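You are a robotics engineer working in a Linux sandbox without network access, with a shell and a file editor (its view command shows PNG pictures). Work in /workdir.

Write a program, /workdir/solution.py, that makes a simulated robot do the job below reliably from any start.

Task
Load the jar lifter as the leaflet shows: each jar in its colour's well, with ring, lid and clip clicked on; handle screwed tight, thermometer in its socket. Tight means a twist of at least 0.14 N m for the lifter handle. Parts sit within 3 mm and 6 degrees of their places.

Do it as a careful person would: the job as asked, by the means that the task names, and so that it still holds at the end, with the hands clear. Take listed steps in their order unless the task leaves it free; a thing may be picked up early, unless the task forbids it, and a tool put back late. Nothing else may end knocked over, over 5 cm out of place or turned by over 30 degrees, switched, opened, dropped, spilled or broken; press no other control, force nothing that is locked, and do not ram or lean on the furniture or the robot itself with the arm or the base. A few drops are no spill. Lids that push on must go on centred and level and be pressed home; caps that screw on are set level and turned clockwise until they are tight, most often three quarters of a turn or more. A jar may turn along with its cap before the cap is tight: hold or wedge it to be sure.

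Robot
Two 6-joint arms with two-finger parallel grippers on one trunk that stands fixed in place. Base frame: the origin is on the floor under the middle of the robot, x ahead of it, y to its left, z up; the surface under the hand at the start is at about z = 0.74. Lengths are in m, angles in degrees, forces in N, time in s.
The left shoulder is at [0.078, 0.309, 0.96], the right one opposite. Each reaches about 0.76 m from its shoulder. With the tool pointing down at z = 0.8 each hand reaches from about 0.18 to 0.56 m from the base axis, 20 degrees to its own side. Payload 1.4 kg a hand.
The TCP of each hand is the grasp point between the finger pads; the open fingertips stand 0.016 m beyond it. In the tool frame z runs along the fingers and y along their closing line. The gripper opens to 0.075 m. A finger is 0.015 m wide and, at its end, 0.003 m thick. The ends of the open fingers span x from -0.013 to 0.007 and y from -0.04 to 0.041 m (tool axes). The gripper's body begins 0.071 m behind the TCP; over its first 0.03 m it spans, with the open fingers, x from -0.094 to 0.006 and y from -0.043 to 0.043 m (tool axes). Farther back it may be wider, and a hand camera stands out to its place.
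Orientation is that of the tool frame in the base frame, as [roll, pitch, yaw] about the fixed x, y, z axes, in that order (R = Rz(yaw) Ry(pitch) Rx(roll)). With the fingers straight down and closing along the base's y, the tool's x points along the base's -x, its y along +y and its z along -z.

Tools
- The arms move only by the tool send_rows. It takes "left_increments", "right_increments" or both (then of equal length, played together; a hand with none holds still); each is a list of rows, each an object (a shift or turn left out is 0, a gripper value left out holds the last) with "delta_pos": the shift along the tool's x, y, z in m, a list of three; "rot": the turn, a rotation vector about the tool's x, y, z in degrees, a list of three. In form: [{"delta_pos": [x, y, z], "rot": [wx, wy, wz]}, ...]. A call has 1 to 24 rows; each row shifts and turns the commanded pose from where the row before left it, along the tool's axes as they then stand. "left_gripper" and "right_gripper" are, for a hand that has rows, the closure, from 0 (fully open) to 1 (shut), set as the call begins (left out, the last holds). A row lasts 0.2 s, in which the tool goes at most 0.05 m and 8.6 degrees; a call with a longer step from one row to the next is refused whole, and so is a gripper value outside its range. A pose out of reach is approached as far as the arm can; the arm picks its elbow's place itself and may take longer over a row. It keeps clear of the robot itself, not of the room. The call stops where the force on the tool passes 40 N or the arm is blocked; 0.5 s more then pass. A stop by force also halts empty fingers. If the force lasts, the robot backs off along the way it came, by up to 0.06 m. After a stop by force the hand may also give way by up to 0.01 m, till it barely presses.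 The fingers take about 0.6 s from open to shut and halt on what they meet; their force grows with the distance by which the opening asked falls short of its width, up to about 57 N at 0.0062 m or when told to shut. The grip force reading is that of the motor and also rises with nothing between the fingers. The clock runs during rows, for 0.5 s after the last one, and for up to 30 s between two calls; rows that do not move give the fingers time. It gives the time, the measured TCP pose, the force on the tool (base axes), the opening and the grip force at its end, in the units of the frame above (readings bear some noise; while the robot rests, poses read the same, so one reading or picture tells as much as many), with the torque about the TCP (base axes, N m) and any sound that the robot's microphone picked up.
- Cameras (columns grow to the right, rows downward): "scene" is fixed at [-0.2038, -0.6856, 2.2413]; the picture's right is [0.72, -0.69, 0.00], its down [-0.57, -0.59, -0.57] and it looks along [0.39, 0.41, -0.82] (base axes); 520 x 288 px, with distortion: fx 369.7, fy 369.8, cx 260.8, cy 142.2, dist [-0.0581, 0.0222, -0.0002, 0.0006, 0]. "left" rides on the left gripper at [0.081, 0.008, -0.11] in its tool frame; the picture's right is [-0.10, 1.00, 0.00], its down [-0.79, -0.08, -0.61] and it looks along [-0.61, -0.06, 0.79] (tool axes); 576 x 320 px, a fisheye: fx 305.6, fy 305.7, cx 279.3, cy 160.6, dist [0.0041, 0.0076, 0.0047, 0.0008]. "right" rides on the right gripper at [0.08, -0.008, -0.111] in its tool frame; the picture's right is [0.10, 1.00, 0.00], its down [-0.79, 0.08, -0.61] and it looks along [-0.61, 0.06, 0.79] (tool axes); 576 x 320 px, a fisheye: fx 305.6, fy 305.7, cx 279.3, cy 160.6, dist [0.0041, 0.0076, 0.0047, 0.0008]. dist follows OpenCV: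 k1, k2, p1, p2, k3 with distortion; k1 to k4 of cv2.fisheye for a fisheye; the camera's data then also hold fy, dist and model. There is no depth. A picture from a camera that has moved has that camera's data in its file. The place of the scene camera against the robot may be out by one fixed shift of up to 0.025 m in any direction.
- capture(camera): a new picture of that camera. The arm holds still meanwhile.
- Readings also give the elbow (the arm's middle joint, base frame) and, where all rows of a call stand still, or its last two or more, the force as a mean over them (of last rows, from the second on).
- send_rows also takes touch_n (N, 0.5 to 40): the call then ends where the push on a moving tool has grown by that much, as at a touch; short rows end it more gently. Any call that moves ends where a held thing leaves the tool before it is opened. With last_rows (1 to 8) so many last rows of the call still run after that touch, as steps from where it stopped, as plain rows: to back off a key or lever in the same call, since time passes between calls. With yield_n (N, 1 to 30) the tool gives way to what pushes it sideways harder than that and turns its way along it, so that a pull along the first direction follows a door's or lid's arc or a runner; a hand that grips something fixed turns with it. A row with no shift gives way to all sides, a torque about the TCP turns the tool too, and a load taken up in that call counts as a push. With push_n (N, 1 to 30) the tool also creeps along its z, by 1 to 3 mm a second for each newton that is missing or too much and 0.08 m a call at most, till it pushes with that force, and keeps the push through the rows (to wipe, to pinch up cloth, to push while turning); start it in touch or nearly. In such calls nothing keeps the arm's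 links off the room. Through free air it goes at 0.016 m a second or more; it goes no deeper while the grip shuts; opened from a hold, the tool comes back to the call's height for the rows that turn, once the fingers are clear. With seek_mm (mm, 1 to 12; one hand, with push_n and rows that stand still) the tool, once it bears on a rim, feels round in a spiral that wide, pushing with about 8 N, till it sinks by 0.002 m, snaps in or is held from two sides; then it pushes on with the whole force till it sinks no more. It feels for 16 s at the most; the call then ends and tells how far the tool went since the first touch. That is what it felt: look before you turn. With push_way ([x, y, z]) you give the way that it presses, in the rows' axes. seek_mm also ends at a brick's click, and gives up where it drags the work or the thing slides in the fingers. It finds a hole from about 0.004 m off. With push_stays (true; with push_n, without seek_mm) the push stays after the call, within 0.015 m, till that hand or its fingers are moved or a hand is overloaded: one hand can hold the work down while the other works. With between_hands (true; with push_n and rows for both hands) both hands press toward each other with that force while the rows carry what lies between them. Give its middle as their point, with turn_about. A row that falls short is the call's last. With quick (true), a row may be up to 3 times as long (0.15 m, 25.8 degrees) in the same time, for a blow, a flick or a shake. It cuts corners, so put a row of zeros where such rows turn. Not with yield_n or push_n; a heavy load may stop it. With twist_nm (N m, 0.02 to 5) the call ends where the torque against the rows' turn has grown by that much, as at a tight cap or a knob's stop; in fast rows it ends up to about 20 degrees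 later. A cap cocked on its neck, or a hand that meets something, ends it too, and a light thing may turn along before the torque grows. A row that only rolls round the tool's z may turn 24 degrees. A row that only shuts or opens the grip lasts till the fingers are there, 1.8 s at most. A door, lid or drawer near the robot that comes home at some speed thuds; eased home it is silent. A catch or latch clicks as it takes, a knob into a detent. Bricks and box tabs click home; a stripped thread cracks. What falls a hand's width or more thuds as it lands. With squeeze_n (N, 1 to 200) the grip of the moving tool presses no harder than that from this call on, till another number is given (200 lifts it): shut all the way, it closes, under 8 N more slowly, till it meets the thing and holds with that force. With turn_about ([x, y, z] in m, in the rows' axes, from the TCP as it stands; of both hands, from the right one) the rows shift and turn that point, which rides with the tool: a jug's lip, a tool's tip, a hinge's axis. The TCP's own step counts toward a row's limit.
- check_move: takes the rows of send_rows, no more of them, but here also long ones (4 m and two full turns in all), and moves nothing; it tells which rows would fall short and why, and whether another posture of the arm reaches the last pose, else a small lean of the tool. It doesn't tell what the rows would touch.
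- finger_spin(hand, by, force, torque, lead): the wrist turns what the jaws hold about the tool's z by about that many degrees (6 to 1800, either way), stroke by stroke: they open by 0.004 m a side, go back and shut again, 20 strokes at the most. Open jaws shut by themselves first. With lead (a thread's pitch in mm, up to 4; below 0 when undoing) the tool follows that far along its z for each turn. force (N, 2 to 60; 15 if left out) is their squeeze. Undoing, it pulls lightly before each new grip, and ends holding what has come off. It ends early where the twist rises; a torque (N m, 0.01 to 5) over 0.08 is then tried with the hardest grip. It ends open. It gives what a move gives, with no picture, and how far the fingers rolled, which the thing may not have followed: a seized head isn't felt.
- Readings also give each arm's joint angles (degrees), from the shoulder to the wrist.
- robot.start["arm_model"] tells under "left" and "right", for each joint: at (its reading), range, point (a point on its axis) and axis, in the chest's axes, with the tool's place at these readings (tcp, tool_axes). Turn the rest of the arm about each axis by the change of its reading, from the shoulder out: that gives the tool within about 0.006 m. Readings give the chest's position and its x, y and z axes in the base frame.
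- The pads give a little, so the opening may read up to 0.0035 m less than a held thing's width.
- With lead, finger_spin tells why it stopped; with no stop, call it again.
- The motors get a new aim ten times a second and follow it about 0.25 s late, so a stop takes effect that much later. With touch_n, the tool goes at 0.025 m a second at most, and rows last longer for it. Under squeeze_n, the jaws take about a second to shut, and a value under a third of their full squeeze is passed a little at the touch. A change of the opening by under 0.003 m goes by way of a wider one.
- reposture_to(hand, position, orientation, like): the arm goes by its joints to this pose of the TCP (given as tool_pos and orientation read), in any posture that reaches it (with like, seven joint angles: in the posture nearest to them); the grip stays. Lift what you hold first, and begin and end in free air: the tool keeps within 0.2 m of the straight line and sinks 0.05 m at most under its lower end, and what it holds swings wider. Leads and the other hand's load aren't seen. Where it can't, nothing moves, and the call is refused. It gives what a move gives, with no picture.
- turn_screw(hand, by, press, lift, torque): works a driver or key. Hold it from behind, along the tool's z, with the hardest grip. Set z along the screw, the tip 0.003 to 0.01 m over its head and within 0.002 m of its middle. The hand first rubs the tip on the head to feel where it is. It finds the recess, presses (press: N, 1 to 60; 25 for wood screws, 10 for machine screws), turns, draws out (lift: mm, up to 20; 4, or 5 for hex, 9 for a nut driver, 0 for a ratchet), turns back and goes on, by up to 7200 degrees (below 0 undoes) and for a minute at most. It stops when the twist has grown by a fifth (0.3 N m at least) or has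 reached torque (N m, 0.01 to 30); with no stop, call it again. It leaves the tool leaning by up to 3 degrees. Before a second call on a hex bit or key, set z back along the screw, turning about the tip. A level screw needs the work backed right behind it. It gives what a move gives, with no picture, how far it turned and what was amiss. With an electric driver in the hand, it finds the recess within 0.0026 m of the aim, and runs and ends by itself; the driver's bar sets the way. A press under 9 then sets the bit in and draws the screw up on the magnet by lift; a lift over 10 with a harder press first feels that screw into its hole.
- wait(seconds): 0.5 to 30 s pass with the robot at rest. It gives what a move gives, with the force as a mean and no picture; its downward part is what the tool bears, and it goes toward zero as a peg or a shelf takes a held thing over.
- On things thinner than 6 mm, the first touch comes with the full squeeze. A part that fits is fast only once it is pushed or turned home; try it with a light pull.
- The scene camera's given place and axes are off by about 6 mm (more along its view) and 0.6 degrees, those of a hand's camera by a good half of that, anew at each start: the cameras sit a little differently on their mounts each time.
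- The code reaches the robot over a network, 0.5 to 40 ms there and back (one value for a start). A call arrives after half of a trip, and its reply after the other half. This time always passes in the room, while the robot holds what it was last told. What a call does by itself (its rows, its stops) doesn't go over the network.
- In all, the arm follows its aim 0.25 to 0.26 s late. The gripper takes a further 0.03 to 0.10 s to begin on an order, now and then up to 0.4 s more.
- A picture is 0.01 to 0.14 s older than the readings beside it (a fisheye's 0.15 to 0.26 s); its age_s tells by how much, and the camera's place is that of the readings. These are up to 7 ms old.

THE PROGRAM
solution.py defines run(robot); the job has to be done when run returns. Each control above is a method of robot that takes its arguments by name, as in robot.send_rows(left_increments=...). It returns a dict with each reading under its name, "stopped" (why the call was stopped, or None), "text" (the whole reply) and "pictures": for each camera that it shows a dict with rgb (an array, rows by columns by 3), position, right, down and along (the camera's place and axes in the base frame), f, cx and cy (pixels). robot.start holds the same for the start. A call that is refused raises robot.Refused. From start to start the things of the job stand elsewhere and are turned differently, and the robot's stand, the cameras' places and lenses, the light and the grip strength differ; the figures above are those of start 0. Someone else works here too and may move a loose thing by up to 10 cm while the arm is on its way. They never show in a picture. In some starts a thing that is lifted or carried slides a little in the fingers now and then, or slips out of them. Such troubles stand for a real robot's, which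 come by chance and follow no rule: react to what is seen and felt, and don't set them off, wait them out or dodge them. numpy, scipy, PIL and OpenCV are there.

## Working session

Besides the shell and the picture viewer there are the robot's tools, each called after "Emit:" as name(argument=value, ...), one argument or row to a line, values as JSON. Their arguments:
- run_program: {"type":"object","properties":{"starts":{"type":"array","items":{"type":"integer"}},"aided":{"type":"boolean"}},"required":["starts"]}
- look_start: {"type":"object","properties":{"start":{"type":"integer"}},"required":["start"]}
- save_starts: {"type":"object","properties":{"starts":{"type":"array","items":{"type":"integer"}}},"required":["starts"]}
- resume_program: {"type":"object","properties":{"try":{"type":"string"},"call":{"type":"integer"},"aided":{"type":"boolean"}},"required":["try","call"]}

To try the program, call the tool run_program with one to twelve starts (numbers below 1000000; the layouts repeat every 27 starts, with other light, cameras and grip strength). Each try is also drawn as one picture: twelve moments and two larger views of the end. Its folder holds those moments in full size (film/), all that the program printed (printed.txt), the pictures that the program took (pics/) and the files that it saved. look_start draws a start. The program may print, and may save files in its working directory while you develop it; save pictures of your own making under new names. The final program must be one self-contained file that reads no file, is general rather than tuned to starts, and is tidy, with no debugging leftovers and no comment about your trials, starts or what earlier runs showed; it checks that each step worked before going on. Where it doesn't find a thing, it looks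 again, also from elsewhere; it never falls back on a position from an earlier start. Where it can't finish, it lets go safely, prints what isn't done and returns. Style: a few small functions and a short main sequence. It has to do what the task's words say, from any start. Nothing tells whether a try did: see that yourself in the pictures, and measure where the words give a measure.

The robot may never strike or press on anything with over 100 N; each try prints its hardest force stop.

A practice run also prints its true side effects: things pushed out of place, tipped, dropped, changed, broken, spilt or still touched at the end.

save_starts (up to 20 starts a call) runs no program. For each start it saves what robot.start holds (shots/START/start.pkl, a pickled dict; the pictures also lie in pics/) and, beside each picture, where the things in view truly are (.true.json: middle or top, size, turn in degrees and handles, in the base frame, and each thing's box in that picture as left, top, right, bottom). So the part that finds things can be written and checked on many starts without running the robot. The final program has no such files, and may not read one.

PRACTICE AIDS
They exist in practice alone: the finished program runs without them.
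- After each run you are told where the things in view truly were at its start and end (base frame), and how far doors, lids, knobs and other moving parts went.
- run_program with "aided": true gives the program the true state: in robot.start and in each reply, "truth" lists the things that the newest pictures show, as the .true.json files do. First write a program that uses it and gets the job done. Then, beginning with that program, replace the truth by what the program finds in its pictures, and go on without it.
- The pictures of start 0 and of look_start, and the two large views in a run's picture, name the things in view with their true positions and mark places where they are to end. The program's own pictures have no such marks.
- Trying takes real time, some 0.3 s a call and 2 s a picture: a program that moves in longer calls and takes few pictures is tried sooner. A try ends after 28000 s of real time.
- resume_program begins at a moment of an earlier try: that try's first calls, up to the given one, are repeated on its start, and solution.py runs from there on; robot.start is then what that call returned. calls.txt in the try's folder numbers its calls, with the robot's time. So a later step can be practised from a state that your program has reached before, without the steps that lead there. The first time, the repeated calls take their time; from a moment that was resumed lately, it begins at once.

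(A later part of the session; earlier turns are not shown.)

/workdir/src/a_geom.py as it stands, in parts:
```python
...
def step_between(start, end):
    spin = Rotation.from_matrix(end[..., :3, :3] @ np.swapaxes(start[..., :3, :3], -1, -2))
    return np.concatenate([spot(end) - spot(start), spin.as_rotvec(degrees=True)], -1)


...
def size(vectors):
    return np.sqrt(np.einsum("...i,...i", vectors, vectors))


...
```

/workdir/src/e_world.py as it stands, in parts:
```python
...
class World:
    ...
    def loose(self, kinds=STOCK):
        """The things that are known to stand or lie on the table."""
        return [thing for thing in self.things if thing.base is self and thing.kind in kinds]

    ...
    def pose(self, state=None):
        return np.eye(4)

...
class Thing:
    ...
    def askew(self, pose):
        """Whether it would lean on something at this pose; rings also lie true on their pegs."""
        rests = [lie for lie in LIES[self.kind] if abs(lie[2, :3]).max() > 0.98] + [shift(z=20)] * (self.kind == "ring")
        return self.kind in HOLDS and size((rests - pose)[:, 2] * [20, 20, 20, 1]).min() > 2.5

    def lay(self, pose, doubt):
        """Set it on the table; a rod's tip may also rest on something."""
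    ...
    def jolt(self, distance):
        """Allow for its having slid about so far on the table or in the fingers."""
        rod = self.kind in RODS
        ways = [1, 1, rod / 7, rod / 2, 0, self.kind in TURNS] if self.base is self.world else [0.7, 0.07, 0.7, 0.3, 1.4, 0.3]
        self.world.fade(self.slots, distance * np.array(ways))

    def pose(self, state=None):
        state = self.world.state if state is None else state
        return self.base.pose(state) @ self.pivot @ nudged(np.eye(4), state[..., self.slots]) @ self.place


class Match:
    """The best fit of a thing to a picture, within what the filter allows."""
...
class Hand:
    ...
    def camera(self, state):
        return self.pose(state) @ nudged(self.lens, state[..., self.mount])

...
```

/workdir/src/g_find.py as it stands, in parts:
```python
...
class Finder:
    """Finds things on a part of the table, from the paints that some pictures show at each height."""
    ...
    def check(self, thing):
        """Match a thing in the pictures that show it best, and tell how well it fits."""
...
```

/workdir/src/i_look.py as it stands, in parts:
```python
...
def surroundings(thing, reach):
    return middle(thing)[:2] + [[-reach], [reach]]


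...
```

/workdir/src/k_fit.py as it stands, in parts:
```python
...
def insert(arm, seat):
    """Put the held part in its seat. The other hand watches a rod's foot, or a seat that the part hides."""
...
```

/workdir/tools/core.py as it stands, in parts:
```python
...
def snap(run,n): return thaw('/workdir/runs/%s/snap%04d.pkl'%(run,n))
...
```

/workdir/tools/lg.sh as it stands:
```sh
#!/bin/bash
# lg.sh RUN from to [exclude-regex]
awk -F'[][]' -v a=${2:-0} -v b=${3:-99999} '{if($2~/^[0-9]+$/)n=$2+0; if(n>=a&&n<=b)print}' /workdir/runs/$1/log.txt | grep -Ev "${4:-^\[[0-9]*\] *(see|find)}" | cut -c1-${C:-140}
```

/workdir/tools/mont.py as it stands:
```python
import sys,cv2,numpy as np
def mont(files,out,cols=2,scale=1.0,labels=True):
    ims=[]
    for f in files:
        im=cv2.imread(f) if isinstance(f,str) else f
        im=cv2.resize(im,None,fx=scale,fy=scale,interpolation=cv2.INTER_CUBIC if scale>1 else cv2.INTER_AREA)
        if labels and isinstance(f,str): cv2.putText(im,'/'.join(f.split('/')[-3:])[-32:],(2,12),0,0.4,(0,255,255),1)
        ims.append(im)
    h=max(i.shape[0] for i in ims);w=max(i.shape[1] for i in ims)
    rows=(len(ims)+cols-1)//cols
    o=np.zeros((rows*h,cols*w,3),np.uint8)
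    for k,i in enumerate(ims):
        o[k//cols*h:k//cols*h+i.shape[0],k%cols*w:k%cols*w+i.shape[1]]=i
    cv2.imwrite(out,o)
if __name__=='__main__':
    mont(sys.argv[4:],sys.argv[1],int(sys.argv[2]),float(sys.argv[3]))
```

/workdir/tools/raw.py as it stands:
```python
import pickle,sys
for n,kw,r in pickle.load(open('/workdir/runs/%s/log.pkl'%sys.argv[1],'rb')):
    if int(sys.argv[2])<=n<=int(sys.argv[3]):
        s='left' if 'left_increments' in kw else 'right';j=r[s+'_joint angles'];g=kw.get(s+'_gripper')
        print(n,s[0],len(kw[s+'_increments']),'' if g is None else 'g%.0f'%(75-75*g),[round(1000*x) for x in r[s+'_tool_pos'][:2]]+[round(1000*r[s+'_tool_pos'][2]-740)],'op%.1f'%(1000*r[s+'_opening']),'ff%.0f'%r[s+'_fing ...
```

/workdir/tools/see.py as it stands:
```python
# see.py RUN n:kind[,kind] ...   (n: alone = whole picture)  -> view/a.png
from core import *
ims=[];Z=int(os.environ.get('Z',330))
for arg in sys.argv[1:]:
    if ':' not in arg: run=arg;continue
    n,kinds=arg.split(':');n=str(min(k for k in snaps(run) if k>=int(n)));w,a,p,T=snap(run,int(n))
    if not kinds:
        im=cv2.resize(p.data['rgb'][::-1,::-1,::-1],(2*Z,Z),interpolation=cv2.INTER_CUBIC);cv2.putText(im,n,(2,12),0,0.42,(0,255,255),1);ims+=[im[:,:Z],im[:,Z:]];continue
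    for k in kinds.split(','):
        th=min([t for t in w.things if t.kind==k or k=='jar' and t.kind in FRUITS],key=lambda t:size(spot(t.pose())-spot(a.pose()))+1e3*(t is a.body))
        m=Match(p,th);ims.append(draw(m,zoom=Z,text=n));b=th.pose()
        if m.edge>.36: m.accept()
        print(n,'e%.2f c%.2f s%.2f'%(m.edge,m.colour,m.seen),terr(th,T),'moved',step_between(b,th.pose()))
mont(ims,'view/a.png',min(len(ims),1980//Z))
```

```bash
cd /workdir && C=150 tools/lg.sh 030_start95 789 800 NOPE; C=150 tools/lg.sh 030_start95 355 366 NOPE; C=150 tools/lg.sh 030_start99 495 503 NOPE; sed -n 110,260p src/e_world.py; Z=330 python3 tools/see.py 030_start95 796:lid 796: 030_start99 502:
```

```text
[789]  see L lifter T m0.81 c0.93 s0.27 z0.8 [0.1 -0.1 0.0 0.0 -0.0] err[-9.6 4.8 0.0] at[376 22 21] t0/0.0 y-89
[789]  see L lid0 T m0.81 c0.91 s1.00 z0.5 [0.0 0.0 -0.2 0.1 0.1] err[-10.4 4.5 1.3] at[345 76 95] t0/0.4 y-129
[789] < release T
[789] SEATED [lid/plum] [0.0 0.0 0.0 -0.0 0.0 0.0]
[789] < fill T
[789] > fill [lid/apri]
[789] > pick lid2 <R w53 lean45 c1.4> 2
[794]  see R lid2 T m0.78 c0.83 s1.00 z2.9 [0.2 0.2 -0.0 -0.0 0.0] err[-7.6 6.5 0.5] at[719 -304 7] t0/0.0 y-32
[794]  see R block T m0.76 c0.27 s0.34 z1.3 [0.0 0.0 -0.0 0.0 0.0] err[-7.7 6.3 -0.0] at[625 -200 19] t0/0.0 y-90
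[796]  see R lid2 F m0.69 c0.82 s1.00 z6.3 [0.0 0.0 0.0 0.0 0.0] err[-7.3 6.5 0.5] at[719 -304 7] t0/0.0 y-32
[796]  see R block None m0.71 c0.05 s0.28 z6.0 [0.0 0.0 0.0 0.0 0.0] err[-7.7 6.3 -0.0] at[625 -200 19] t0/0.0 y-90
[796] find lid2 T 0.54 err[197.9 -36.6 0.5] at[719 -304 7] t0/0.0 y-32
[796] SETBACK pick the lid is not where it was
[362]  see L lifter T m0.90 c0.84 s0.63 z2.6 [0.1 0.1 0.0 0.0 -0.0] err[-10.5 3.8 0.0] at[377 22 21] t0/0.0 y-88
[362]  see L handle T m0.69 c0.22 s0.52 z1.1 [-0.6 -0.4 -3.1 0.0 -1.0] err[-12.3 3.4 -3.9] at[377 22 99] t0/1.0 y137
[365]  see L lifter T m0.88 c0.85 s0.79 z1.6 [0.1 0.1 0.0 0.0 -0.0] err[-10.4 3.9 0.0] at[377 22 21] t0/0.0 y-88
[365]  see L handle T m0.56 c0.43 s0.63 z2.7 [0.8 0.3 -1.2 -0.2 0.9] err[-10.3 4.0 -5.1] at[377 22 99] t0/0.1 y137
[365] < observe T
[365] < inspect F
[365] INSPECT F [0.1 -0.1 -4.3 -0.1 -0.1 0.0]
[365] SETBACK tighten the handle doesn't get tight
[495]  see L lifter T m0.82 c0.76 s0.34 z4.4 [0.4 -0.1 -0.0 0.0 -0.0] err[-0.1 -1.6 -0.0] at[454 116 21] t0/0.0 y-90
[495]  see L gooseberry jar T m0.68 c0.72 s0.91 z1.9 [0.3 -0.1 0.1 -0.1 -0.1] err[0.4 -1.9 1.2] at[517 116 53] t0/0.7 y-114
[495] < release T
[495] SEATED [gooseberry jar/lift] [0.0 0.0 0.0 -0.0 0.0 0.0]
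[495] < fill T
[495] > fill [apricot jar/lift]
[495] > pick apricot jar <L w56 lean0 c0.5> 2
[502]  see L apricot jar F m0.02 c0.00 s1.00 z0.8 [0.0 0.0 0.0 0.0 0.0] err[35.1 50.8 0.5] at[278 333 41] t0/0.0 y32
[502]  see L clip0 T m0.75 c0.79 s1.00 z1.4 [0.0 0.1 -0.0 0.0 0.0] err[-1.3 -1.0 -0.0] at[442 360 19] t0/0.0 y153
[502] find apricot jar F 0.46 
[502] SETBACK pick the apricot jar is not where it was
        self.z = np.zeros(6)
        root = np.linalg.cholesky(self.world.cov + 1e-9 * np.eye(len(self.world.cov)))
        doubt = step_between(self.relative(self.world.state), self.relative(self.world.state + root.T / 100))
        self.modes = np.linalg.svd(doubt, full_matrices=False)[0].T @ root.T
        ray = np.linspace(spot(picture.camera), spot(thing.pose()), 20)
        self.screens = [t for t in self.world.things if t not in (thing, picture.hand.body)
                        and np.min(size(ray - spot(t.pose())) - np.linspace(10, 10 + thing.extent, 20)) < t.extent]
        if self.outline(loosely=True):
            fits = [copy.copy(self).fit(z) for z in (self.z, self.search())]
            vars(self).update(vars(max(fits, key=lambda m: m.merit - 0.003 * m.z @ m.z)))

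    def fit(self, z):
        self.z = z
        if all(self.outline() and self.refine(reach) for reach in (3, 2)):
            self.edge = np.mean(self.trust * np.exp(-self.miss**2 / 2))
            fits = [lookup(self.picture.paint(p), self.pixels(skin)[0]).mean() for p, skin in self.skins.items()]
            self.colour = np.mean(fits or self.edge)
            self.merit = 0.8 * self.edge + 0.2 * self.colour
        return self

    def relative(self, state):
        return inverse(self.picture.hand.camera(state)) @ self.thing.pose(state)

    def pixels(self, points):
        """Where points of the thing show, and how that changes with the six modes of doubt."""
        z = self.z + np.eye(7, 6, -1) / 100
        pixels = self.picture.project(moved(self.relative(self.world.state + z @ self.modes), points))
        return pixels[0], (pixels[1:] - pixels[0]) * 100

    def outline(self, loosely=False):
        """Choose the edge and skin points that can be seen; False if they are too few."""
        thing, mask = self.thing, self.picture.inside if loosely else self.mask
        eye = spot(inverse(self.relative(self.world.state + self.z @ self.modes)))

        def bare(points, things):
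            return self.world.unhidden(moved(thing.pose(), points), moved(thing.pose(), eye)[0], things)

        lines = np.vstack([s.edges(eye) for s in thing.solids])
        lines = lines[bare(lines[:, :3], [thing])]
        shown = bare(lines[:, :3], self.screens) & lookup(self.mask, self.pixels(lines[:, :3])[0])
        self.points, self.seen = lines[shown, :3], shown.mean()
        along = self.pixels(self.points + lines[shown, 3:] / 10)[0] - self.pixels(self.points)[0]
        du, dv = (along / (size(along)[:, None] + 1e-9)).T
        self.normals, self.grain = np.stack([dv, -du], 1), np.stack([du * du - dv * dv, 2 * du * dv], 1)
        self.skins = {}
        for paint in sorted({s.paint for s in thing.solids} & set(PAINTS)):
            skin = np.vstack([s.skin for s in thing.solids if s.paint == paint])
            skin = skin[bare(skin, self.screens + [thing]) & lookup(self.picture.free, self.pixels(skin)[0])]
            if len(skin) > 3:
                self.skins[paint] = skin[::1 + len(skin) // 40]
        return len(self.points) >= 12

    def search(self):
        """Try many poses against ever sharper maps of edges and paints."""
        rng, few = np.random.default_rng(0), slice(None, None, 1 + len(self.points) // 150)
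        best, width = np.zeros((1, 6)), 1.3 * np.eye(6)
        for sigma in (6, 3, 1.5, 0.8):
            start, slopes = self.pixels(self.points[few])
            axes, spread, _ = np.linalg.svd(slopes.reshape(6, -1) / np.sqrt(len(start)), full_matrices=False)
            if spread[0] < 1.5 * sigma and sigma > 1:
                continue
            z = best[rng.integers(len(best), size=1500)] + rng.normal(size=(1500, 6)) @ width
            grain = blurred(self.picture.grain * self.mask[..., None], sigma)
            score = np.sum(lookup(grain, start + np.tensordot(z - self.z, slopes, 1)) * self.grain[few], 2).mean(1)
            for paint, skin in self.skins.items():
                start, slopes = self.pixels(skin)
                fits = lookup(blurred(self.picture.paint(paint), sigma), start + np.tensordot(z - self.z, slopes, 1))
                score += 0.6 * fits.mean(1) / len(self.skins)
            best = z[np.argsort(0.004 * np.sum(z * z, 1) - score)[:15]]
            self.z, width = best[0], (axes * np.minimum(0.7, 0.8 * sigma / (spread + 1e-9))).T
        return self.z

    def refine(self, reach):
        start = self.pixels(self.points)[0]
        offset, found = self.picture.edges_near(start, self.normals, reach)
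        goal = start + self.normals * offset[:, None]
        self.trust = found * (np.sum(lookup(self.picture.grain, goal) * self.grain, 1) / 0.4).clip(0, 1)
        for _ in range(4):
            pixels, slopes = self.pixels(self.points)
            self.miss, rows = np.sum((goal - pixels) * self.normals, 1), np.sum(slopes * self.normals, 2)
            weight = self.trust / (1 + (4 * self.miss / reach) ** 2) / (0.3 + len(goal) / 150)
            self.information = (rows * weight) @ rows.T + np.eye(6)
            self.z = self.z + np.linalg.solve(self.information, rows @ (weight * self.miss) - self.z)
        return True

    def accept(self):
        self.world.state = self.world.state + self.z @ self.modes
        self.world.cov = self.world.cov - self.modes.T @ (np.eye(6) - inverse(self.information)) @ self.modes


def sight(picture, thing):
    """Update the filter if a picture shows a thing; False if it plainly isn't there, None if it can't be told."""
    world, cov, match = thing.world, thing.world.cov, Match(picture, thing)
    if match.seen > 0.3 and match.merit < 0.78 and thing.kind in STOCK and not isinstance(thing.base, Thing):
        thing.jolt(7)
        jolted = Match(picture, thing)
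        match, world.cov = (jolted, world.cov) if jolted.merit > max(match.merit, 0.42) + 0.08 else (match, cov)
    if match.seen > 0.15 and match.merit > 0.42 and size(match.z) < 5.5:
        match.accept()
        return True
    return False if match.seen > 0.6 else None


PLAY = np.array([0.1, 0.08, 0.08, 0.12, 0.12, 0.12])
BACKLASH = np.array([0.17, 0, 0, 0.1, 0.1, 0.05])
STIFFNESS = np.radians([80, 80, 80, 10, 10, 10])  # N m per degree


class Hand:
    """Where a hand truly is: its motors' readings, corrected by the filter."""

    def __init__(self, world, side):
        self.world, self.side, self.joints, self.aim = world, side, np.zeros(6), np.zeros(6)
        self.offset, self.sag = world.claim([0.8, 0.8, 1, 2, 2, 2]), world.claim([0.01, 0.1, 0.2, 0.4, 0.4, 0.01])
        self.foot, self.mount = world.claim([10, 3, 3, 0.3, 0.8, 0.01]), world.claim([3, 2, 3.5, 0.3, 0.3, 0.3])
        self.play, self.table_tints = world.claim(PLAY), []
        self.sign = np.sign(SHOULDER[side][1])
        self.lens = shift(80.3, 7.9 * self.sign, -110.8) @ turn("z", 90 + 5.6 * self.sign) @ turn("x", -37.74)

    def pose(self, state=None):
        x = self.world.state if state is None else state
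        joints = self.joints + self.lash + x[..., self.offset] + x[..., self.sag] * self.load + x[..., self.play]
        return self.footing(x) @ frames(self.side, joints)[6]

    def footing(self, state):
        foot = shift(*SHOULDER[self.side])
        return nudged(foot, state[..., self.foot]) @ inverse(foot)

    def error_at(self, joints):
        x = self.world.state
        return x[self.offset] + x[self.sag] * weight_torques(frames(self.side, joints))

    def frames_at(self, joints):
        return self.footing(self.world.state) @ np.array(frames(self.side, joints + self.error_at(joints)))

    def joints_to(self, tool):
        joints = joints_for(self.side, inverse(self.footing(self.world.state)) @ tool)
        return joints - self.error_at(joints)

    def camera(self, state):
        return self.pose(state) @ nudged(self.lens, state[..., self.mount])

    def locate(self, tool):
        joints = joints_for(self.side, tool)
        keep = np.exp(-np.abs(joints - self.joints) / 3)
        self.world.fade(self.play, PLAY * np.sqrt(1 - keep**2), keep)
        self.joints, self.load = joints, weight_torques(frames(self.side, joints))
        self.lash = BACKLASH * np.tanh((self.load - STIFFNESS * (self.aim - joints)) / np.repeat([0.2, 0.05], 3))


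796 e0.66 c0.82 s1.00 err[-7.3  6.3  0.5] at[ 719 -304    7] t0/0.0 y-32 moved [-0.0 -0.2  0.0  0.0  0.0  0.0]
```

View /workdir/view/a.png

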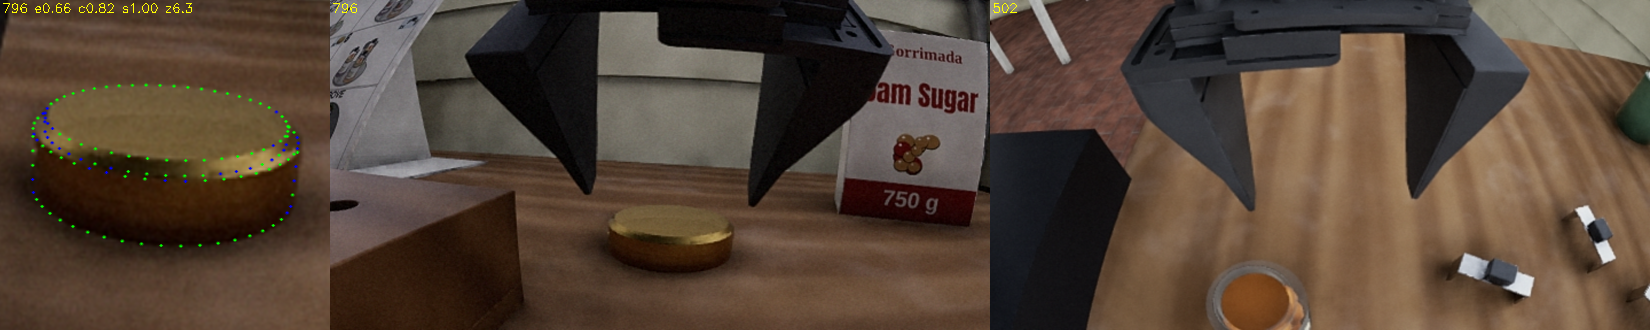

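```bash
cd /workdir && cat > /tmp/t.py <<'EOF'
import sys;sys.path.insert(0,'/workdir/tools')
from core import *
w,a,p,T=snap('030_start95',796);t=w.loose(['lid'])[0]
m=Match(p,t);d=m.z@m.modes;print(m.merit,m.z,'play',(d[a.play]*10),'off',d[a.offset]*10,step_between(a.camera(w.state),a.camera(w.state+d)))
print(t.pose()[2],t.askew(t.pose()))
c=w.cov;t.jolt(7);m=Match(p,t);print('jolt',m.merit,size(m.z));w.cov=c
F=Finder(w,[p],surroundings(t,260));print(F.check(t.lay(t.pose(),6)))
EOF
python3 /tmp/t.py; python3 tools/raw.py 030_start95 790 798 | cut -c1-120; for s in 97 96; do echo == $s; grep -nE 'SETBACK|> (pick|haul|put_down|survey|rake)|FIND|SHOVE R|INSPECT|CLASP' runs/030_start$s/log.txt | cut -d: -f2- | cut -c1-110 | paste - - | head -50; done
```

```text
0.6942183675249086 [-0.1 -6.3  0.1 -0.1  0.0 -0.3] play [ 3.2 -0.1 -0.1 -0.1  0.0 -0.5] off [ 0.2  0.0  0.1 -0.0 -0.1 -0.2] [ 0.1  3.1  0.1  0.0 -0.0  0.3]
[0.0 0.0 1.0 0.0] False
jolt 0.7507914423849408 0.6859565362681348
0.0
790 l 24  [319, 385, 234] op62.8 ff0 F [-1, 0, -2] T [0, -2, 3] [-25.4, 9.1, 96.5, 76.7, 87.9, 39.7] 
791 l 15  [216, 496, 263] op62.8 ff0 F [0, 0, -1] T [3, -1, 0] [-53.5, 5.2, 94.1, 81.0, 88.3, 4.9] 
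792 r 24 g66 [609, -392, 104] op65.6 ff0 F [-4, 1, 1] T [1, 4, -1] [-9.3, 44.5, 79.9, 17.1, 89.9, -3.0] 
793 r 7 g66 [676, -298, 83] op65.6 ff0 F [-3, 1, 0] T [0, -2, 5] [0.4, 55.2, 69.6, 8.8, 89.9, -2.7] 
795 r 9  [711, -303, 45] op65.6 ff0 F [-4, 0, 1] T [2, -1, 2] [-0.1, 68.3, 53.1, 11.8, 90.0, -3.3] 
797 l 3  [216, 497, 263] op62.8 ff0 F [0, 0, 0] T [2, -3, -2] [-53.5, 5.2, 94.0, 80.9, 88.3, 5.0] 
798 l 7 g74 [216, 497, 263] op74.0 ff0 F [0, 0, 0] T [2, 1, 0] [-53.5, 5.2, 94.0, 80.9, 88.3, 5.0] 
== 97
[38] > survey 	[64] > haul lifter [-136.7 -123.5 0.0] (lid2)
[64] > pick lid2 <R w53 lean0 c0.3>	[78] > put_down R None
[90] > haul lifter [-136.8 -123.5 0.0] ()	[140] > survey 
[166] > pick handle <R w14 lean119 c1.3> 0	[188] > put_down R 
[200] > pick handle <R w32 lean49 c1.5> 2	[418] INSPECT T [-1.5 0.3 1.5 0.4 0.8 -0.0]
[418] > pick gooseberry jar <L w56 lean-5 c0.2> 2	[461] > pick plum jar <L w56 lean45 c1.3> 2
[498] > pick apricot jar <L w56 lean-5 c0.3> 2	[547] > pick ring0 <R w56 lean10 c0.3> 2
[572] CLASP 56 43.10	[572] SETBACK pick the fingers missed the ring
[581] > pick ring2 <R w56 lean10 c0.3> 2	[585] FIND ring0 F 0.52 
[587] FIND ring0 T 0.59 err[50.0 33.0 10.7] at[501 -154 22] t0/33.5 y-82	[587] SETBACK pick the ring is not where it was
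[596] > pick ring2 <R w56 lean10 c0.3> 2	[600] FIND ring0 T 0.64 err[231.2 -70.9 -13.2] at[542 -290 35] t100/24.1 y177
[600] SETBACK pick the ring is not where it was	[609] > pick ring2 <R w56 lean10 c0.3> 2
[645] > pick ring1 <R w56 lean-5 c0.2> 2	[688] > rake ring0
[688] SHOVE R r716 c672 [-54.7 4.9] tilt57	[693] FIND ring0 T 0.69 err[246.9 -117.5 -14.7] at[536 -264 35] t90/42.9 y-174
[693] SETBACK rake the ring is not where it was	[700] > rake ring0
[700] SHOVE R r727 c725 [-25.6 -48.3] tilt61	[700] > pick thermometer <R w6 lean-98 c0.4> 0
[725] > put_down R 	[737] > pick thermometer <R w38 lean42 c1.4> 2
[755] > rake ring0	[755] SHOVE R r727 c649 [-89.5 8.2] tilt58
[801] > put_down R None	[813] > survey 
[814] SETBACK survey the right arm stopped in row 12 (right hand): the arm was blocked; the commanded pose is 	[822] > survey 
[849] FIND ring0 T 0.65 err[268.2 -107.4 -27.5] at[534 -267 36] t90/35.7 y-174	[849] FIND ring0 F 0.00 
[849] > rake ring0	[849] SHOVE R r746 c708 [-53.2 13.1] tilt62
[873] > survey 	[900] > rake ring0
[900] SHOVE R r743 c745 [-23.4 -48.8] tilt65	[900] > pick thermometer <R w38 lean49 c1.3> 2
[911] > rake ring0	[911] SHOVE R r743 c666 [-89.2 11.6] tilt65
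[956] > put_down R None	[968] > survey 
[996] > rake ring0	[996] SHOVE R r744 c706 [-53.0 14.1] tilt61
[1004] SETBACK rake the right arm stopped in row 14 (right hand): the force on the tool passed its limit at 40	[1010] > rake ring0
[1010] SHOVE R r745 c720 [-54.8 3.2] tilt61	[1016] SETBACK rake the ring is not where it was
[1021] > rake ring0	[1021] SHOVE R r749 c718 [-54.9 -1.3] tilt57
[1028] SETBACK rake the ring is not where it was	[1033] > rake ring0
[1033] SHOVE R r747 c709 [-53.8 10.6] tilt62	[1078] > survey 
[1105] > rake ring0	[1105] SHOVE R r751 c761 [-13.8 -51.4] tilt64
[1105] > pick thermometer <R w38 lean56 c1.6> 2	[1129] > rake ring0
[1129] SHOVE R r751 c675 [-89.2 11.9] tilt71	[1177] > put_down R None
[1189] > survey 	[1215] > rake ring0
[1215] SHOVE R r754 c743 [-54.2 -3.2] tilt58	[1215] > pick thermometer <R w38 lean56 c1.5> 2
[1234] > rake ring0	[1234] SHOVE R r754 c679 [-89.8 3.6] tilt72
[1294] > put_down R None	[1306] > survey 
[1333] > rake ring0	[1333] SHOVE R r756 c757 [-54.7 -4.9] tilt59
[1333] > pick thermometer <R w38 lean56 c1.6> 2	[1346] > rake ring0
[1346] SHOVE R r756 c680 [-89.9 3.8] tilt70	[1390] > put_down R None
[1402] > survey 	[1429] > rake ring0
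[1429] SHOVE R r759 c736 [-52.4 15.7] tilt65	[1429] > pick thermometer <R w38 lean56 c1.6> 2
[1451] > rake ring0	[1451] SHOVE R r759 c683 [-89.2 11.6] tilt71
[1452] SETBACK rake the right arm finds no free way	[1456] > put_down R None
[1467] > rake ring0	[1467] SHOVE R r759 c772 [-54.5 -4.1] tilt61
[1467] > pick thermometer <R w38 lean56 c1.8> 2	[1484] > rake ring0
[1484] SHOVE R r759 c683 [-89.4 10.2] tilt72	[1529] > put_down R None
[1542] > survey 	[1569] > rake ring0
== 96
[38] > survey 	[64] > haul lifter [-138.5 -35.8 0.0] ()
[100] > survey 	[126] > haul lifter [-17.7 -59.4 0.0] ()
[161] > survey 	[190] > pick handle <R w14 lean105 c1.2> 0
[210] SETBACK pick the handle slipped out	[216] > pick thermometer <L w38 lean-21 c2.2>
[220] FIND handle T 0.55 err[-12.2 -0.0 1.3] at[543 -45 12] t86/86.0 y122	[220] SETBACK pick the handle is not where it was
[227] > pick handle <R w14 lean112 c0.4> 0	[246] > put_down R 
[258] > pick handle <R w32 lean49 c1.6> 2	[480] INSPECT T [-0.1 0.2 1.1 0.2 0.3 -0.0]
[480] > pick gooseberry jar <L w56 lean-5 c0.2> 2	[520] > pick apricot jar <L w56 lean-5 c0.6> 2
[569] > pick plum jar <L w56 lean-10 c0.7> 2	[609] > pick ring2 <R w56 lean5 c0.2> 2
[662] > pick ring1 <L w56 lean15 c0.5> 2	[710] > pick ring0 <R w56 lean0 c0.4> 2
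[758] > pick lid0 <R w53 lean0 c0.5> 2	[793] > pick lid1 <R w53 lean20 c0.7> 2
[840] > rake lid2	[840] SHOVE R r680 c681 [-40.5 15.0] tilt48
[847] SETBACK rake the thermometer is not where it was	[854] > rake lid2
[854] SHOVE R r680 c679 [-41.1 6.2] tilt46	[869] SETBACK rake the right arm stopped in row 5 (right hand): the force on the tool passed its limit at 40 N
[877] > rake lid2	[877] SHOVE R r687 c685 [-46.0 22.0] tilt48
[921] > survey 	[947] > pick lid2 <R w53 lean40 c3.0> 0
[971] > put_down R 	[985] > pick lid2 <R w53 lean0 c0.6> 2
[1038] > pick clip0 <L w15 lean0 c0.4> 2	[1082] > pick clip1 <L w15 lean0 c0.4> 2
[1124] > pick clip2 <L w15 lean40 c1.7> 2	[1180] > pick thermometer <R w13 lean28 c1.2> 0
[1204] CLASP 13 0.00	[1204] SETBACK pick the fingers missed the thermometer
[1211] > pick thermometer <L w38 lean-42 c1.2> 0	[1215] FIND thermometer T 0.71 err[-10.5 -5.2 -2.3] at[635 -11 12] t82/81.8 y87
[1215] SETBACK pick the thermometer is not where it was	[1222] > pick thermometer <L w38 lean-49 c1.2> 0
[1230] SETBACK pick the left arm stopped in row 22 (left hand): the force on the tool passed its limit at 40 N	[1239] > pick thermometer <L w38 lean-35 c1.1> 0
[1255] > put_down L 	[1268] > pick thermometer <R w13 lean7 c1.2> 0
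[1298] > put_down R 	[1309] > pick thermometer <R w38 lean70 c5.9> 2
```

```bash
cd /workdir && C=150 tools/lg.sh 030_start97 547 573 'see . (lid|block|apri|goos|plum|clip)'; python3 tools/raw.py 030_start97 568 578 | cut -c1-110;  C=150 tools/lg.sh 030_start96 840 948 'see . (ring|board|apri|goos|plum|clip|lift)|find (ring|clip|board|lif)'; python3 tools/raw.py 030_start96 856 872 | cut -c1-110; Z=300 python3 tools/see.py 030_start97 570: 585: 693: 030_start96 847: 860: 885:
```

```text
[547]  see L lifter T m0.73 c0.80 s0.41 z1.5 [-0.1 -0.1 0.0 -0.0 -0.0] err[-8.8 -2.5 0.0] at[348 32 21] t0/0.0 y-85
[547] < release T
[547] SEATED [apricot jar/lift] [0.0 0.0 0.0 0.0 0.0 0.0]
[547] < fill T
[547] > fill [ring/goos]
[547] > pick ring0 <R w56 lean10 c0.3> 2
[553]  see R ring0 T m0.81 c0.87 s0.92 z0.7 [0.2 0.3 0.0 0.0 -0.0] err[-11.0 -4.4 0.0] at[519 -262 22] t0/0.0 y-81
[553]  see R ring1 T m0.92 c0.86 s0.89 z1.0 [0.1 -0.2 -0.0 0.0 -0.0] err[-10.2 -3.1 0.0] at[492 -93 22] t0/0.0 y-81
[553]  see R ring2 T m0.94 c0.97 s0.90 z0.5 [0.3 -0.3 -0.0 -0.0 -0.0] err[-10.3 -3.9 0.0] at[505 -177 22] t0/0.0 y-81
[553]  see R board T m0.72 c0.43 s0.83 z1.2 [0.1 0.6 -0.0 0.0 0.0] err[-9.9 -4.0 -0.0] at[505 -177 12] t0/0.0 y-81
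[553]  see R thermometer T m0.60 c0.86 s0.87 z1.4 [0.4 -0.8 0.0 0.1 -0.0] err[-2.4 -9.3 -12.9] at[528 -324 25] t95/83.8 y-4
[555]  see R ring0 T m0.82 c0.74 s0.90 z0.6 [0.0 0.0 -0.0 -0.0 0.0] err[-11.1 -3.9 0.0] at[519 -262 22] t0/0.0 y-81
[555]  see R ring1 T m0.94 c0.93 s0.88 z0.4 [0.0 -0.0 -0.0 0.0 -0.0] err[-10.2 -3.1 0.0] at[492 -93 22] t0/0.0 y-81
[555]  see R ring2 T m0.95 c0.91 s0.88 z0.1 [0.0 -0.0 -0.0 -0.0 0.0] err[-10.2 -3.9 0.0] at[505 -177 22] t0/0.0 y-81
[555]  see R board T m0.59 c0.21 s0.81 z0.8 [-0.0 0.0 -0.0 -0.0 -0.0] err[-9.9 -3.9 -0.0] at[505 -177 12] t0/0.0 y-81
[555] JOLT m0.48 R thermometer T m0.76 c0.78 s0.82 z3.6 [-15.1 6.0 25.6 12.0 -2.7] err[-9.7 -4.4 -0.6] at[528 -324 25] t95/96.1 y-4
[561]  see R ring0 F m0.33 c0.15 s0.81 z2.2 [0.0 0.0 0.0 0.0 0.0] err[-34.1 24.1 -13.0] at[542 -290 35] t100/0.0 y177
[566]  see R ring0 F m0.37 c0.12 s0.82 z3.2 [0.0 0.0 0.0 0.0 0.0] err[-34.1 24.1 -13.0] at[542 -290 35] t100/0.0 y177
[571]  see R ring0 F m0.37 c0.15 s0.82 z2.8 [0.0 0.0 0.0 0.0 0.0] err[-34.1 24.1 -13.0] at[542 -290 35] t100/0.0 y177
[571] AT [2.8 -2.9 7.5 -0.7 1.0 -0.1] q [5 49 -11 -51 1 7] cant0 droop [-16.0 8.5 -16.0 3.0 3.5 0.3]
[572] CLASP 56 43.10
[572] SETBACK pick the fingers missed the ring
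568 r 3  [518, -263, 44] op68.8 ff0 F [-1, -1, 8] T [-28, -15, 1] [5.1, 49.5, 78.6, 39.5, 89.2, -7.2] 
569 r 3  [518, -262, 44] op68.8 ff0 F [-1, -1, 10] T [-40, -13, 1] [5.1, 49.5, 78.5, 39.5, 89.1, -7.2] 
570 r 3  [518, -263, 44] op68.8 ff1 F [-1, -1, 12] T [-42, -17, -7] [5.0, 49.5, 78.5, 39.5, 88.9, -7.3] 
572 r 7 g0 [520, -265, 44] op43.1 ff1 F [-1, -2, 10] T [-23, -11, -3] [4.7, 49.5, 78.4, 39.5, 89.0, -7.4] 
573 l 3  [207, 498, 264] op66.4 ff0 F [0, 0, 0] T [1, 2, -1] [-53.1, 5.0, 94.0, 81.9, 91.7, 5.5] 
574 l 7 g75 [207, 498, 264] op75.0 ff0 F [0, 0, -1] T [2, 0, 1] [-53.1, 5.1, 94.0, 81.9, 91.7, 5.5] 
575 l 11  [220, 511, 297] op75.0 ff0 F [-1, -1, -1] T [2, -2, -5] [-52.6, 6.6, 84.0, 86.3, 91.7, 5.7] 
576 l 5  [208, 501, 266] op75.0 ff0 F [1, 1, 1] T [0, -1, 1] [-52.9, 4.6, 93.8, 81.4, 92.6, 5.6] 
577 r 3  [514, -269, 38] op3.4 ff24 F [2, -2, 4] T [-6, -1, -2] [3.9, 50.1, 78.8, 40.0, 88.2, -7.5] 
578 r 7 g14 [513, -269, 38] op14.2 ff0 F [2, -1, 3] T [-3, 2, -4] [3.9, 50.1, 78.8, 40.0, 87.9, -7.4] 
[840]  see R lid1 T m0.74 c0.86 s1.00 z0.5 [0.0 0.0 0.1 0.0 -0.2] err[-11.4 -2.3 1.6] at[268 -26 95] t0/0.7 y-21
[840] < release T
[840] SEATED [lid/apri] [0.0 -0.0 0.0 -0.0 0.0 -0.0]
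[840] < fill T
[840] > fill [lid/plum]
[840] > uncover lid2
[840] > rake lid2
[840] SHOVE L r680 c3277 [-30.8 32.7] tilt60
[840] SHOVE R r680 c681 [-40.5 15.0] tilt48
[847]  see R lid2 T m0.79 c0.85 s1.00 z1.5 [-0.1 0.1 0.0 -0.0 0.0] err[-10.8 0.4 0.5] at[727 -124 7] t0/0.0 y67
[847]  see R block T m0.63 c0.04 s0.92 z1.6 [-0.0 -0.0 0.0 0.0 0.0] err[-10.7 0.4 -0.0] at[625 -100 19] t0/0.1 y-90
[847]  see R thermometer F m0.27 c0.11 s0.64 z3.6 [0.0 0.0 0.0 0.0 0.0] err[-2.9 9.6 -7.8] at[651 7 12] t82/73.0 y-138
[847] find thermometer T 0.67 err[-51.9 81.5 0.7] at[651 7 12] t82/79.7 y-138
[847] SETBACK rake the thermometer is not where it was
[854] > uncover lid2
[854] > rake lid2
[854] SHOVE L r680 c3289 [-37.9 26.7] tilt59
[854] SHOVE R r680 c679 [-41.1 6.2] tilt46
[858]  see R lid2 T m0.79 c0.83 s1.00 z1.3 [-0.1 0.1 0.0 -0.0 0.0] err[-10.5 0.5 0.5] at[727 -124 7] t0/0.0 y67
[858]  see R block T m0.62 c0.04 s1.00 z1.7 [-0.0 -0.0 0.0 0.0 0.0] err[-10.8 0.3 -0.0] at[625 -100 19] t0/0.1 y-90
[860]  see R lid2 T m0.74 c0.77 s0.93 z3.5 [0.3 0.0 -0.0 -0.0 -0.0] err[-10.0 0.7 0.5] at[727 -124 7] t0/0.0 y67
[860]  see R block T m0.44 c0.22 s0.50 z1.4 [0.0 0.0 -0.0 0.0 -0.0] err[-10.7 0.3 -0.0] at[625 -100 19] t0/0.1 y-90
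[867] JOLT m0.48 R lid2 T m0.66 c0.42 s0.62 z1.1 [4.8 6.1 0.0 0.0 0.0] err[1.7 1.7 0.5] at[720 -119 7] t0/0.0 y66
[869]  !! stopped in row 5 (right hand): the force on the tool passed its limit at 40 N (the reading []
[869] SETBACK rake the right arm stopped in row 5 (right hand): the force on the tool passed its limit at 40 N (the readings are from after the stop);
[877] > uncover lid2
[877] > rake lid2
[877] SHOVE L r687 c3242 [-35.9 36.7] tilt58
[877] SHOVE R r687 c685 [-46.0 22.0] tilt48
[881] JOLT m0.35 R lid2 T m0.77 c0.82 s1.00 z2.0 [-13.8 2.3 -0.0 -0.0 -0.0] err[-12.1 3.0 0.5] at[720 -118 7] t0/0.0 y66
[881]  see R block T m0.65 c0.13 s0.92 z2.4 [-0.1 0.1 -0.0 0.0 0.0] err[-10.8 0.4 -0.0] at[625 -100 19] t0/0.1 y-90
[883]  see R lid2 T m0.76 c0.83 s1.00 z3.4 [0.1 -0.2 0.0 0.0 0.0] err[-10.5 1.1 0.5] at[720 -118 7] t0/0.0 y66
[883]  see R block T m0.59 c0.10 s0.75 z2.1 [0.0 0.0 0.0 0.0 -0.0] err[-10.7 0.4 -0.0] at[625 -100 19] t0/0.1 y-90
[887]  see R lid2 T m0.71 c0.75 s0.75 z3.9 [0.1 -0.1 -0.0 -0.0 -0.0] err[-10.5 0.9 0.5] at[720 -118 7] t0/0.0 y66
[892]  see R lid2 T m0.75 c0.76 s0.80 z0.5 [0.0 0.0 -0.0 -0.0 0.0] err[-10.5 1.0 0.5] at[720 -118 7] t0/0.0 y66
[897]  see R lid2 T m0.75 c0.77 s0.76 z1.5 [0.1 0.0 -0.0 0.0 0.0] err[-10.4 1.0 0.5] at[720 -118 7] t0/0.0 y66
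[897] AT [1.0 -1.0 -1.6 -0.8 0.0 -1.1] q [13 78 -50 -80 9 45] cant28 droop [-1.5 -3.2 -11.5 -0.6 0.4 -0.5]
[921] > survey 
[947] find block T 0.76 err[-22.8 6.4 -0.0] at[625 -100 19] t0/0.1 y-90
[947] find lid2 T 0.75 err[-12.2 1.8 0.5] at[687 -90 7] t0/0.0 y62
[947] find thermometer T 0.69 err[-12.8 2.7 -6.2] at[651 7 12] t82/77.0 y-138
[947] > pick lid2 <R w53 lean40 c3.0> 0
856 r 24 g0 [563, -440, 132] op0.0 ff40 F [-4, 1, 0] T [0, 1, -2] [-10.6, 37.4, 85.0, 25.8, 94.0, -48.4] 
857 r 15 g0 [699, -151, 89] op0.0 ff40 F [-2, -1, 0] T [2, 3, -2] [13.6, 60.2, 63.3, 8.4, 78.5, -64.7] 
859 r 17  [736, -136, 51] op0.0 ff40 F [-5, -1, 1] T [3, -4, -1] [14.2, 76.9, 39.3, 14.9, 78.9, -64.7] 
861 r 24  [748, -142, 40] op0.0 ff40 F [-5, -1, 1] T [2, -3, -4] [13.5, 84.4, 26.6, 19.9, 78.8, -65.1] 
862 r 7  [746, -143, 34] op0.0 ff40 F [-7, -2, 3] T [1, 2, -2] [13.5, 84.6, 27.2, 19.9, 78.9, -65.3] 
863 r 6  [748, -145, 33] op0.0 ff40 F [-2, -1, 0] T [2, 1, 1] [13.5, 85.4, 25.9, 20.4, 79.8, -66.8] 
864 r 7  [749, -144, 35] op0.0 ff40 F [-6, -1, 1] T [0, -5, 2] [13.6, 84.8, 27.1, 18.9, 80.0, -65.8] 
865 r 6  [749, -146, 32] op0.0 ff40 F [-1, 0, 0] T [3, 4, 4] [13.5, 85.4, 26.1, 19.3, 80.2, -64.5] 
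866 r 4  [748, -144, 33] op0.0 ff40 F [-6, -2, 1] T [-2, -2, -1] [13.5, 84.8, 27.3, 19.0, 79.5, -66.0] 
868 r 3  [745, -141, 31] op0.0 ff40 F [-19, -5, 5] T [5, 3, -5] [13.4, 83.4, 30.7, 17.0, 78.0, -66.0] 
869 r 12  [749, -142, 21] op0.0 ff0 F [6, 1, -1] T [-5, 8, -1] [13.4, 84.6, 31.5, 13.6, 78.5, -66.5] 
870 l 3  [216, 500, 263] op74.9 ff0 F [1, 1, 1] T [0, -3, -1] [-53.6, 5.3, 93.8, 80.6, 88.7, 4.4] 
871 l 7 g75 [216, 499, 263] op74.9 ff0 F [0, 1, 0] T [-1, 1, 1] [-53.6, 5.3, 93.8, 80.6, 88.7, 4.4] 
872 l 11  [223, 506, 295] op74.9 ff0 F [-1, -1, -1] T [-5, 5, 0] [-53.3, 6.1, 85.2, 85.9, 88.7, 4.9] 
```

View /workdir/view/a.png

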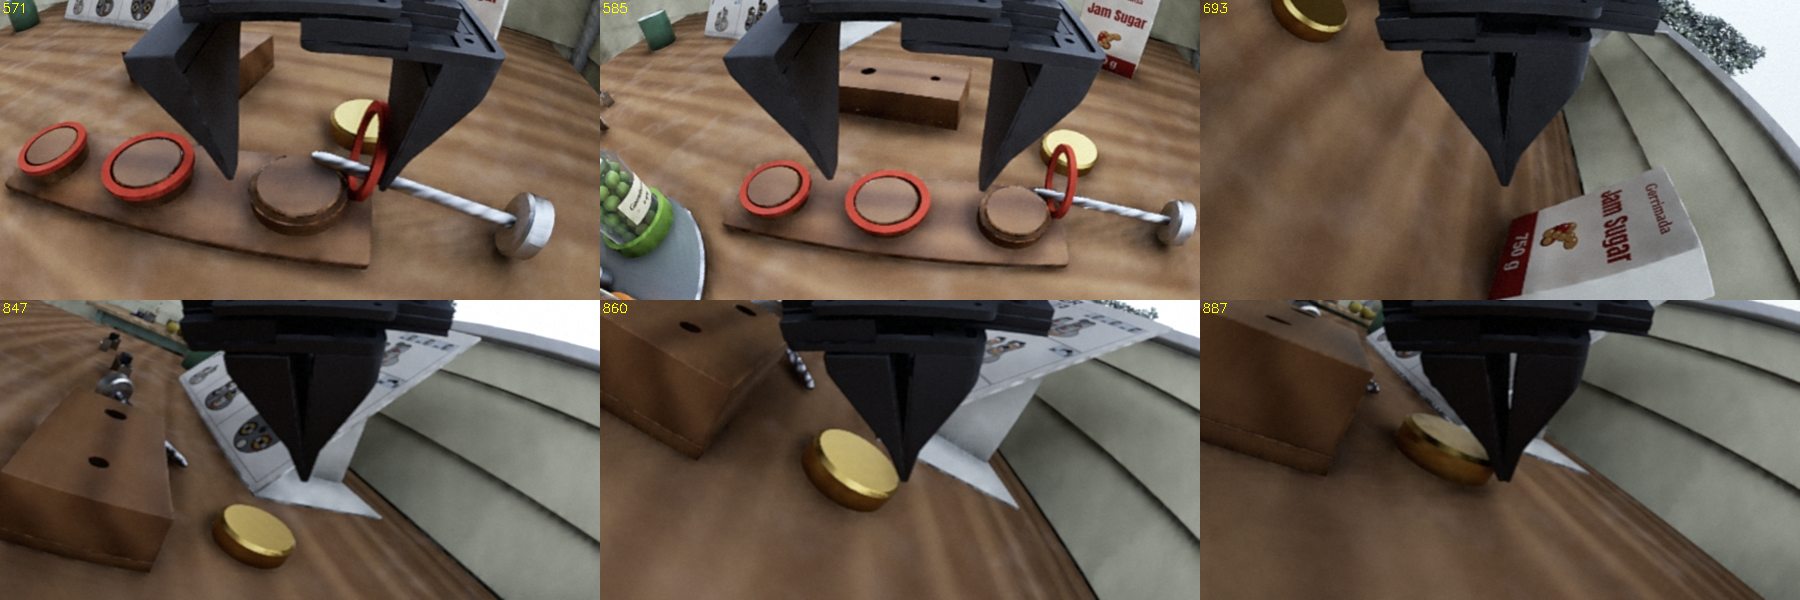

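```bash
cd /workdir && grep -o '^\[[0-9]*\].* block .* at\[.*' runs/030_start96/log.txt | sed 's/\] .* at/] /; s/ t0[^ ]*//' | awk '{k=$2$3$5; if(k!=l)print; l=k}' | paste -s; C=150 tools/lg.sh 030_start96 1180 1240 'see . (ring|board|apri|goos|plum|clip|lift|lid)'; python3 tools/raw.py 030_start96 1227 1232 | cut -c1-110; C=150 tools/lg.sh 030_start94 1 1400 | grep -B6 'stopped in row' | cut -c1-130 | head -8;  Z=300 python3 tools/see.py 030_start96 1190: 1200: 1215: 
```

```text
[193] [625 -100 19] y-90	[950] [613 -95 19] y-93	[971] [611 -95 19] y-92
[1180] < release T
[1180] SEATED [clip/plum] [-0.0 -0.0 0.0 -0.0 -0.0 0.0]
[1180] < fill T
[1180] > fill [thermometer/lift]
[1180] > pick thermometer <R w13 lean28 c1.2> 0
[1185]  see R thermometer T m0.74 c0.87 s0.80 z1.5 [0.0 0.5 -0.2 -0.0 -0.0] err[-7.3 10.2 -2.9] at[651 7 12] t82/81.9 y-138
[1185]  see R block T m0.48 c0.65 s0.24 z2.2 [-0.1 0.5 0.0 -0.0 -0.0] err[-5.9 1.8 -0.0] at[611 -95 19] t0/0.1 y-92
[1187] JOLT m0.58 R thermometer T m0.68 c0.81 s0.77 z0.7 [5.2 2.3 -2.6 0.8 0.8] err[-3.5 10.7 -3.8] at[651 7 12] t82/80.5 y-138
[1187] JOLT m0.59 R block T m0.70 c0.39 s0.29 z1.0 [-5.8 -2.9 0.0 -0.0 0.0] err[-11.6 -1.2 -0.0] at[611 -95 19] t0/0.1 y-92
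[1193]  see R thermometer T m0.61 c0.81 s0.71 z1.4 [0.1 0.2 0.1 -0.0 -0.0] err[-3.7 10.6 -3.9] at[651 7 12] t82/80.5 y-137
[1198]  see R thermometer T m0.66 c0.91 s0.69 z0.7 [0.0 -0.1 0.1 -0.0 -0.0] err[-2.6 11.5 -3.9] at[650 6 12] t82/80.5 y-137
[1203]  see R thermometer F m0.26 c0.41 s0.68 z0.7 [0.0 0.0 0.0 0.0 0.0] err[12.4 28.5 -3.9] at[635 -11 12] t82/80.5 y87
[1203] AT [-2.3 -1.9 -5.3 -1.8 0.5 -0.9] q [29 70 -39 -78 17 3] cant9 droop [2.8 0.7 -12.3 -0.4 -0.2 -0.3]
[1204] CLASP 13 0.00
[1204] SETBACK pick the fingers missed the thermometer
[1211] > pick thermometer <L w38 lean-42 c1.2> 0
[1215]  see L thermometer F m0.09 c0.00 s1.00 z0.9 [0.0 0.0 0.0 0.0 0.0] err[12.4 28.5 -3.9] at[635 -11 12] t82/80.5 y87
[1215]  see L block T m0.67 c0.47 s0.87 z1.2 [0.3 0.0 -0.0 -0.0 -0.0] err[-11.3 -1.1 -0.0] at[611 -95 19] t0/0.1 y-92
[1215] FIND thermometer T 0.71 err[-10.5 -5.2 -2.3] at[635 -11 12] t82/81.8 y87
[1215] SETBACK pick the thermometer is not where it was
[1222] > pick thermometer <L w38 lean-49 c1.2> 0
[1226]  see L thermometer T m0.69 c0.57 s1.00 z1.8 [1.7 2.9 1.3 -0.4 -0.5] err[-9.5 -3.2 -1.8] at[635 -11 12] t82/82.4 y87
[1226]  see L block T m0.74 c0.44 s0.87 z0.9 [0.1 -0.2 -0.0 -0.0 -0.0] err[-11.1 -1.3 -0.0] at[611 -95 19] t0/0.1 y-92
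[1228] JOLT m0.67 L thermometer T m0.77 c0.87 s1.00 z3.9 [-12.8 -4.5 -26.5 7.6 11.0] err[-15.7 -5.0 -13.8] at[635 -11 12] t82/69.1 y87
[1228]  see L block T m0.70 c0.28 s0.77 z1.2 [0.1 -0.1 -0.0 -0.0 -0.0] err[-11.0 -1.4 -0.0] at[611 -95 19] t0/0.1 y-92
[1230]  !! stopped in row 22 (left hand): the force on the tool passed its limit at 40 N (the reading []
[1230] SETBACK pick the left arm stopped in row 22 (left hand): the force on the tool passed its limit at 40 N (the readings are from after the stop);
[1239] > pick thermometer <L w38 lean-35 c1.1> 0
1227 l 7  [586, 23, 59] op50.6 ff0 F [-3, 2, 0] T [-1, 2, -2] [26.2, 61.9, 56.1, 28.1, 83.3, -3.6] 
1229 l 24  [586, 22, 43] op50.6 ff0 F [-2, 0, 0] T [-2, -3, 3] [26.4, 73.3, 34.9, 44.7, 82.8, -6.0] 
1230 l 24  [573, 29, 20] op50.6 ff0 F [1, -1, 3] T [7, -3, 1] [26.3, 81.1, 23.0, 54.5, 82.8, -7.0] 
1231 l 3  [573, 29, 20] op50.6 ff0 F [0, 0, 1] T [4, -7, 2] [26.3, 81.1, 23.0, 54.5, 82.8, -7.0] 
1232 l 7 g62 [571, 27, 20] op61.8 ff0 F [0, 0, 1] T [6, -3, 5] [26.4, 81.1, 23.0, 54.6, 82.6, -6.8] 
[155] > put_down R 
[159] > release R [391 -550 7] .. R
[163] JOLT m0.59 R handle T m0.70 c0.65 s0.98 z0.6 [3.6 -1.1 0.1 0.5 -0.0] err[-13.3 0.9 1.1] at[430 -483 12] t86/85.3 y158
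[165] < release T
[166] > pick handle <R w32 lean49 c1.6> 2
[182] AT [0.2 -1.1 -0.1 -0.3 -0.3 0.0] q [0 57 -4 -43 -36 67] cant0 droop [-1.4 1.0 0.3 -0.3 -0.1 0.2]
[184]  !! stopped in row 10 (right hand): the held thing left the tool; the commanded pose is now th []
--
```

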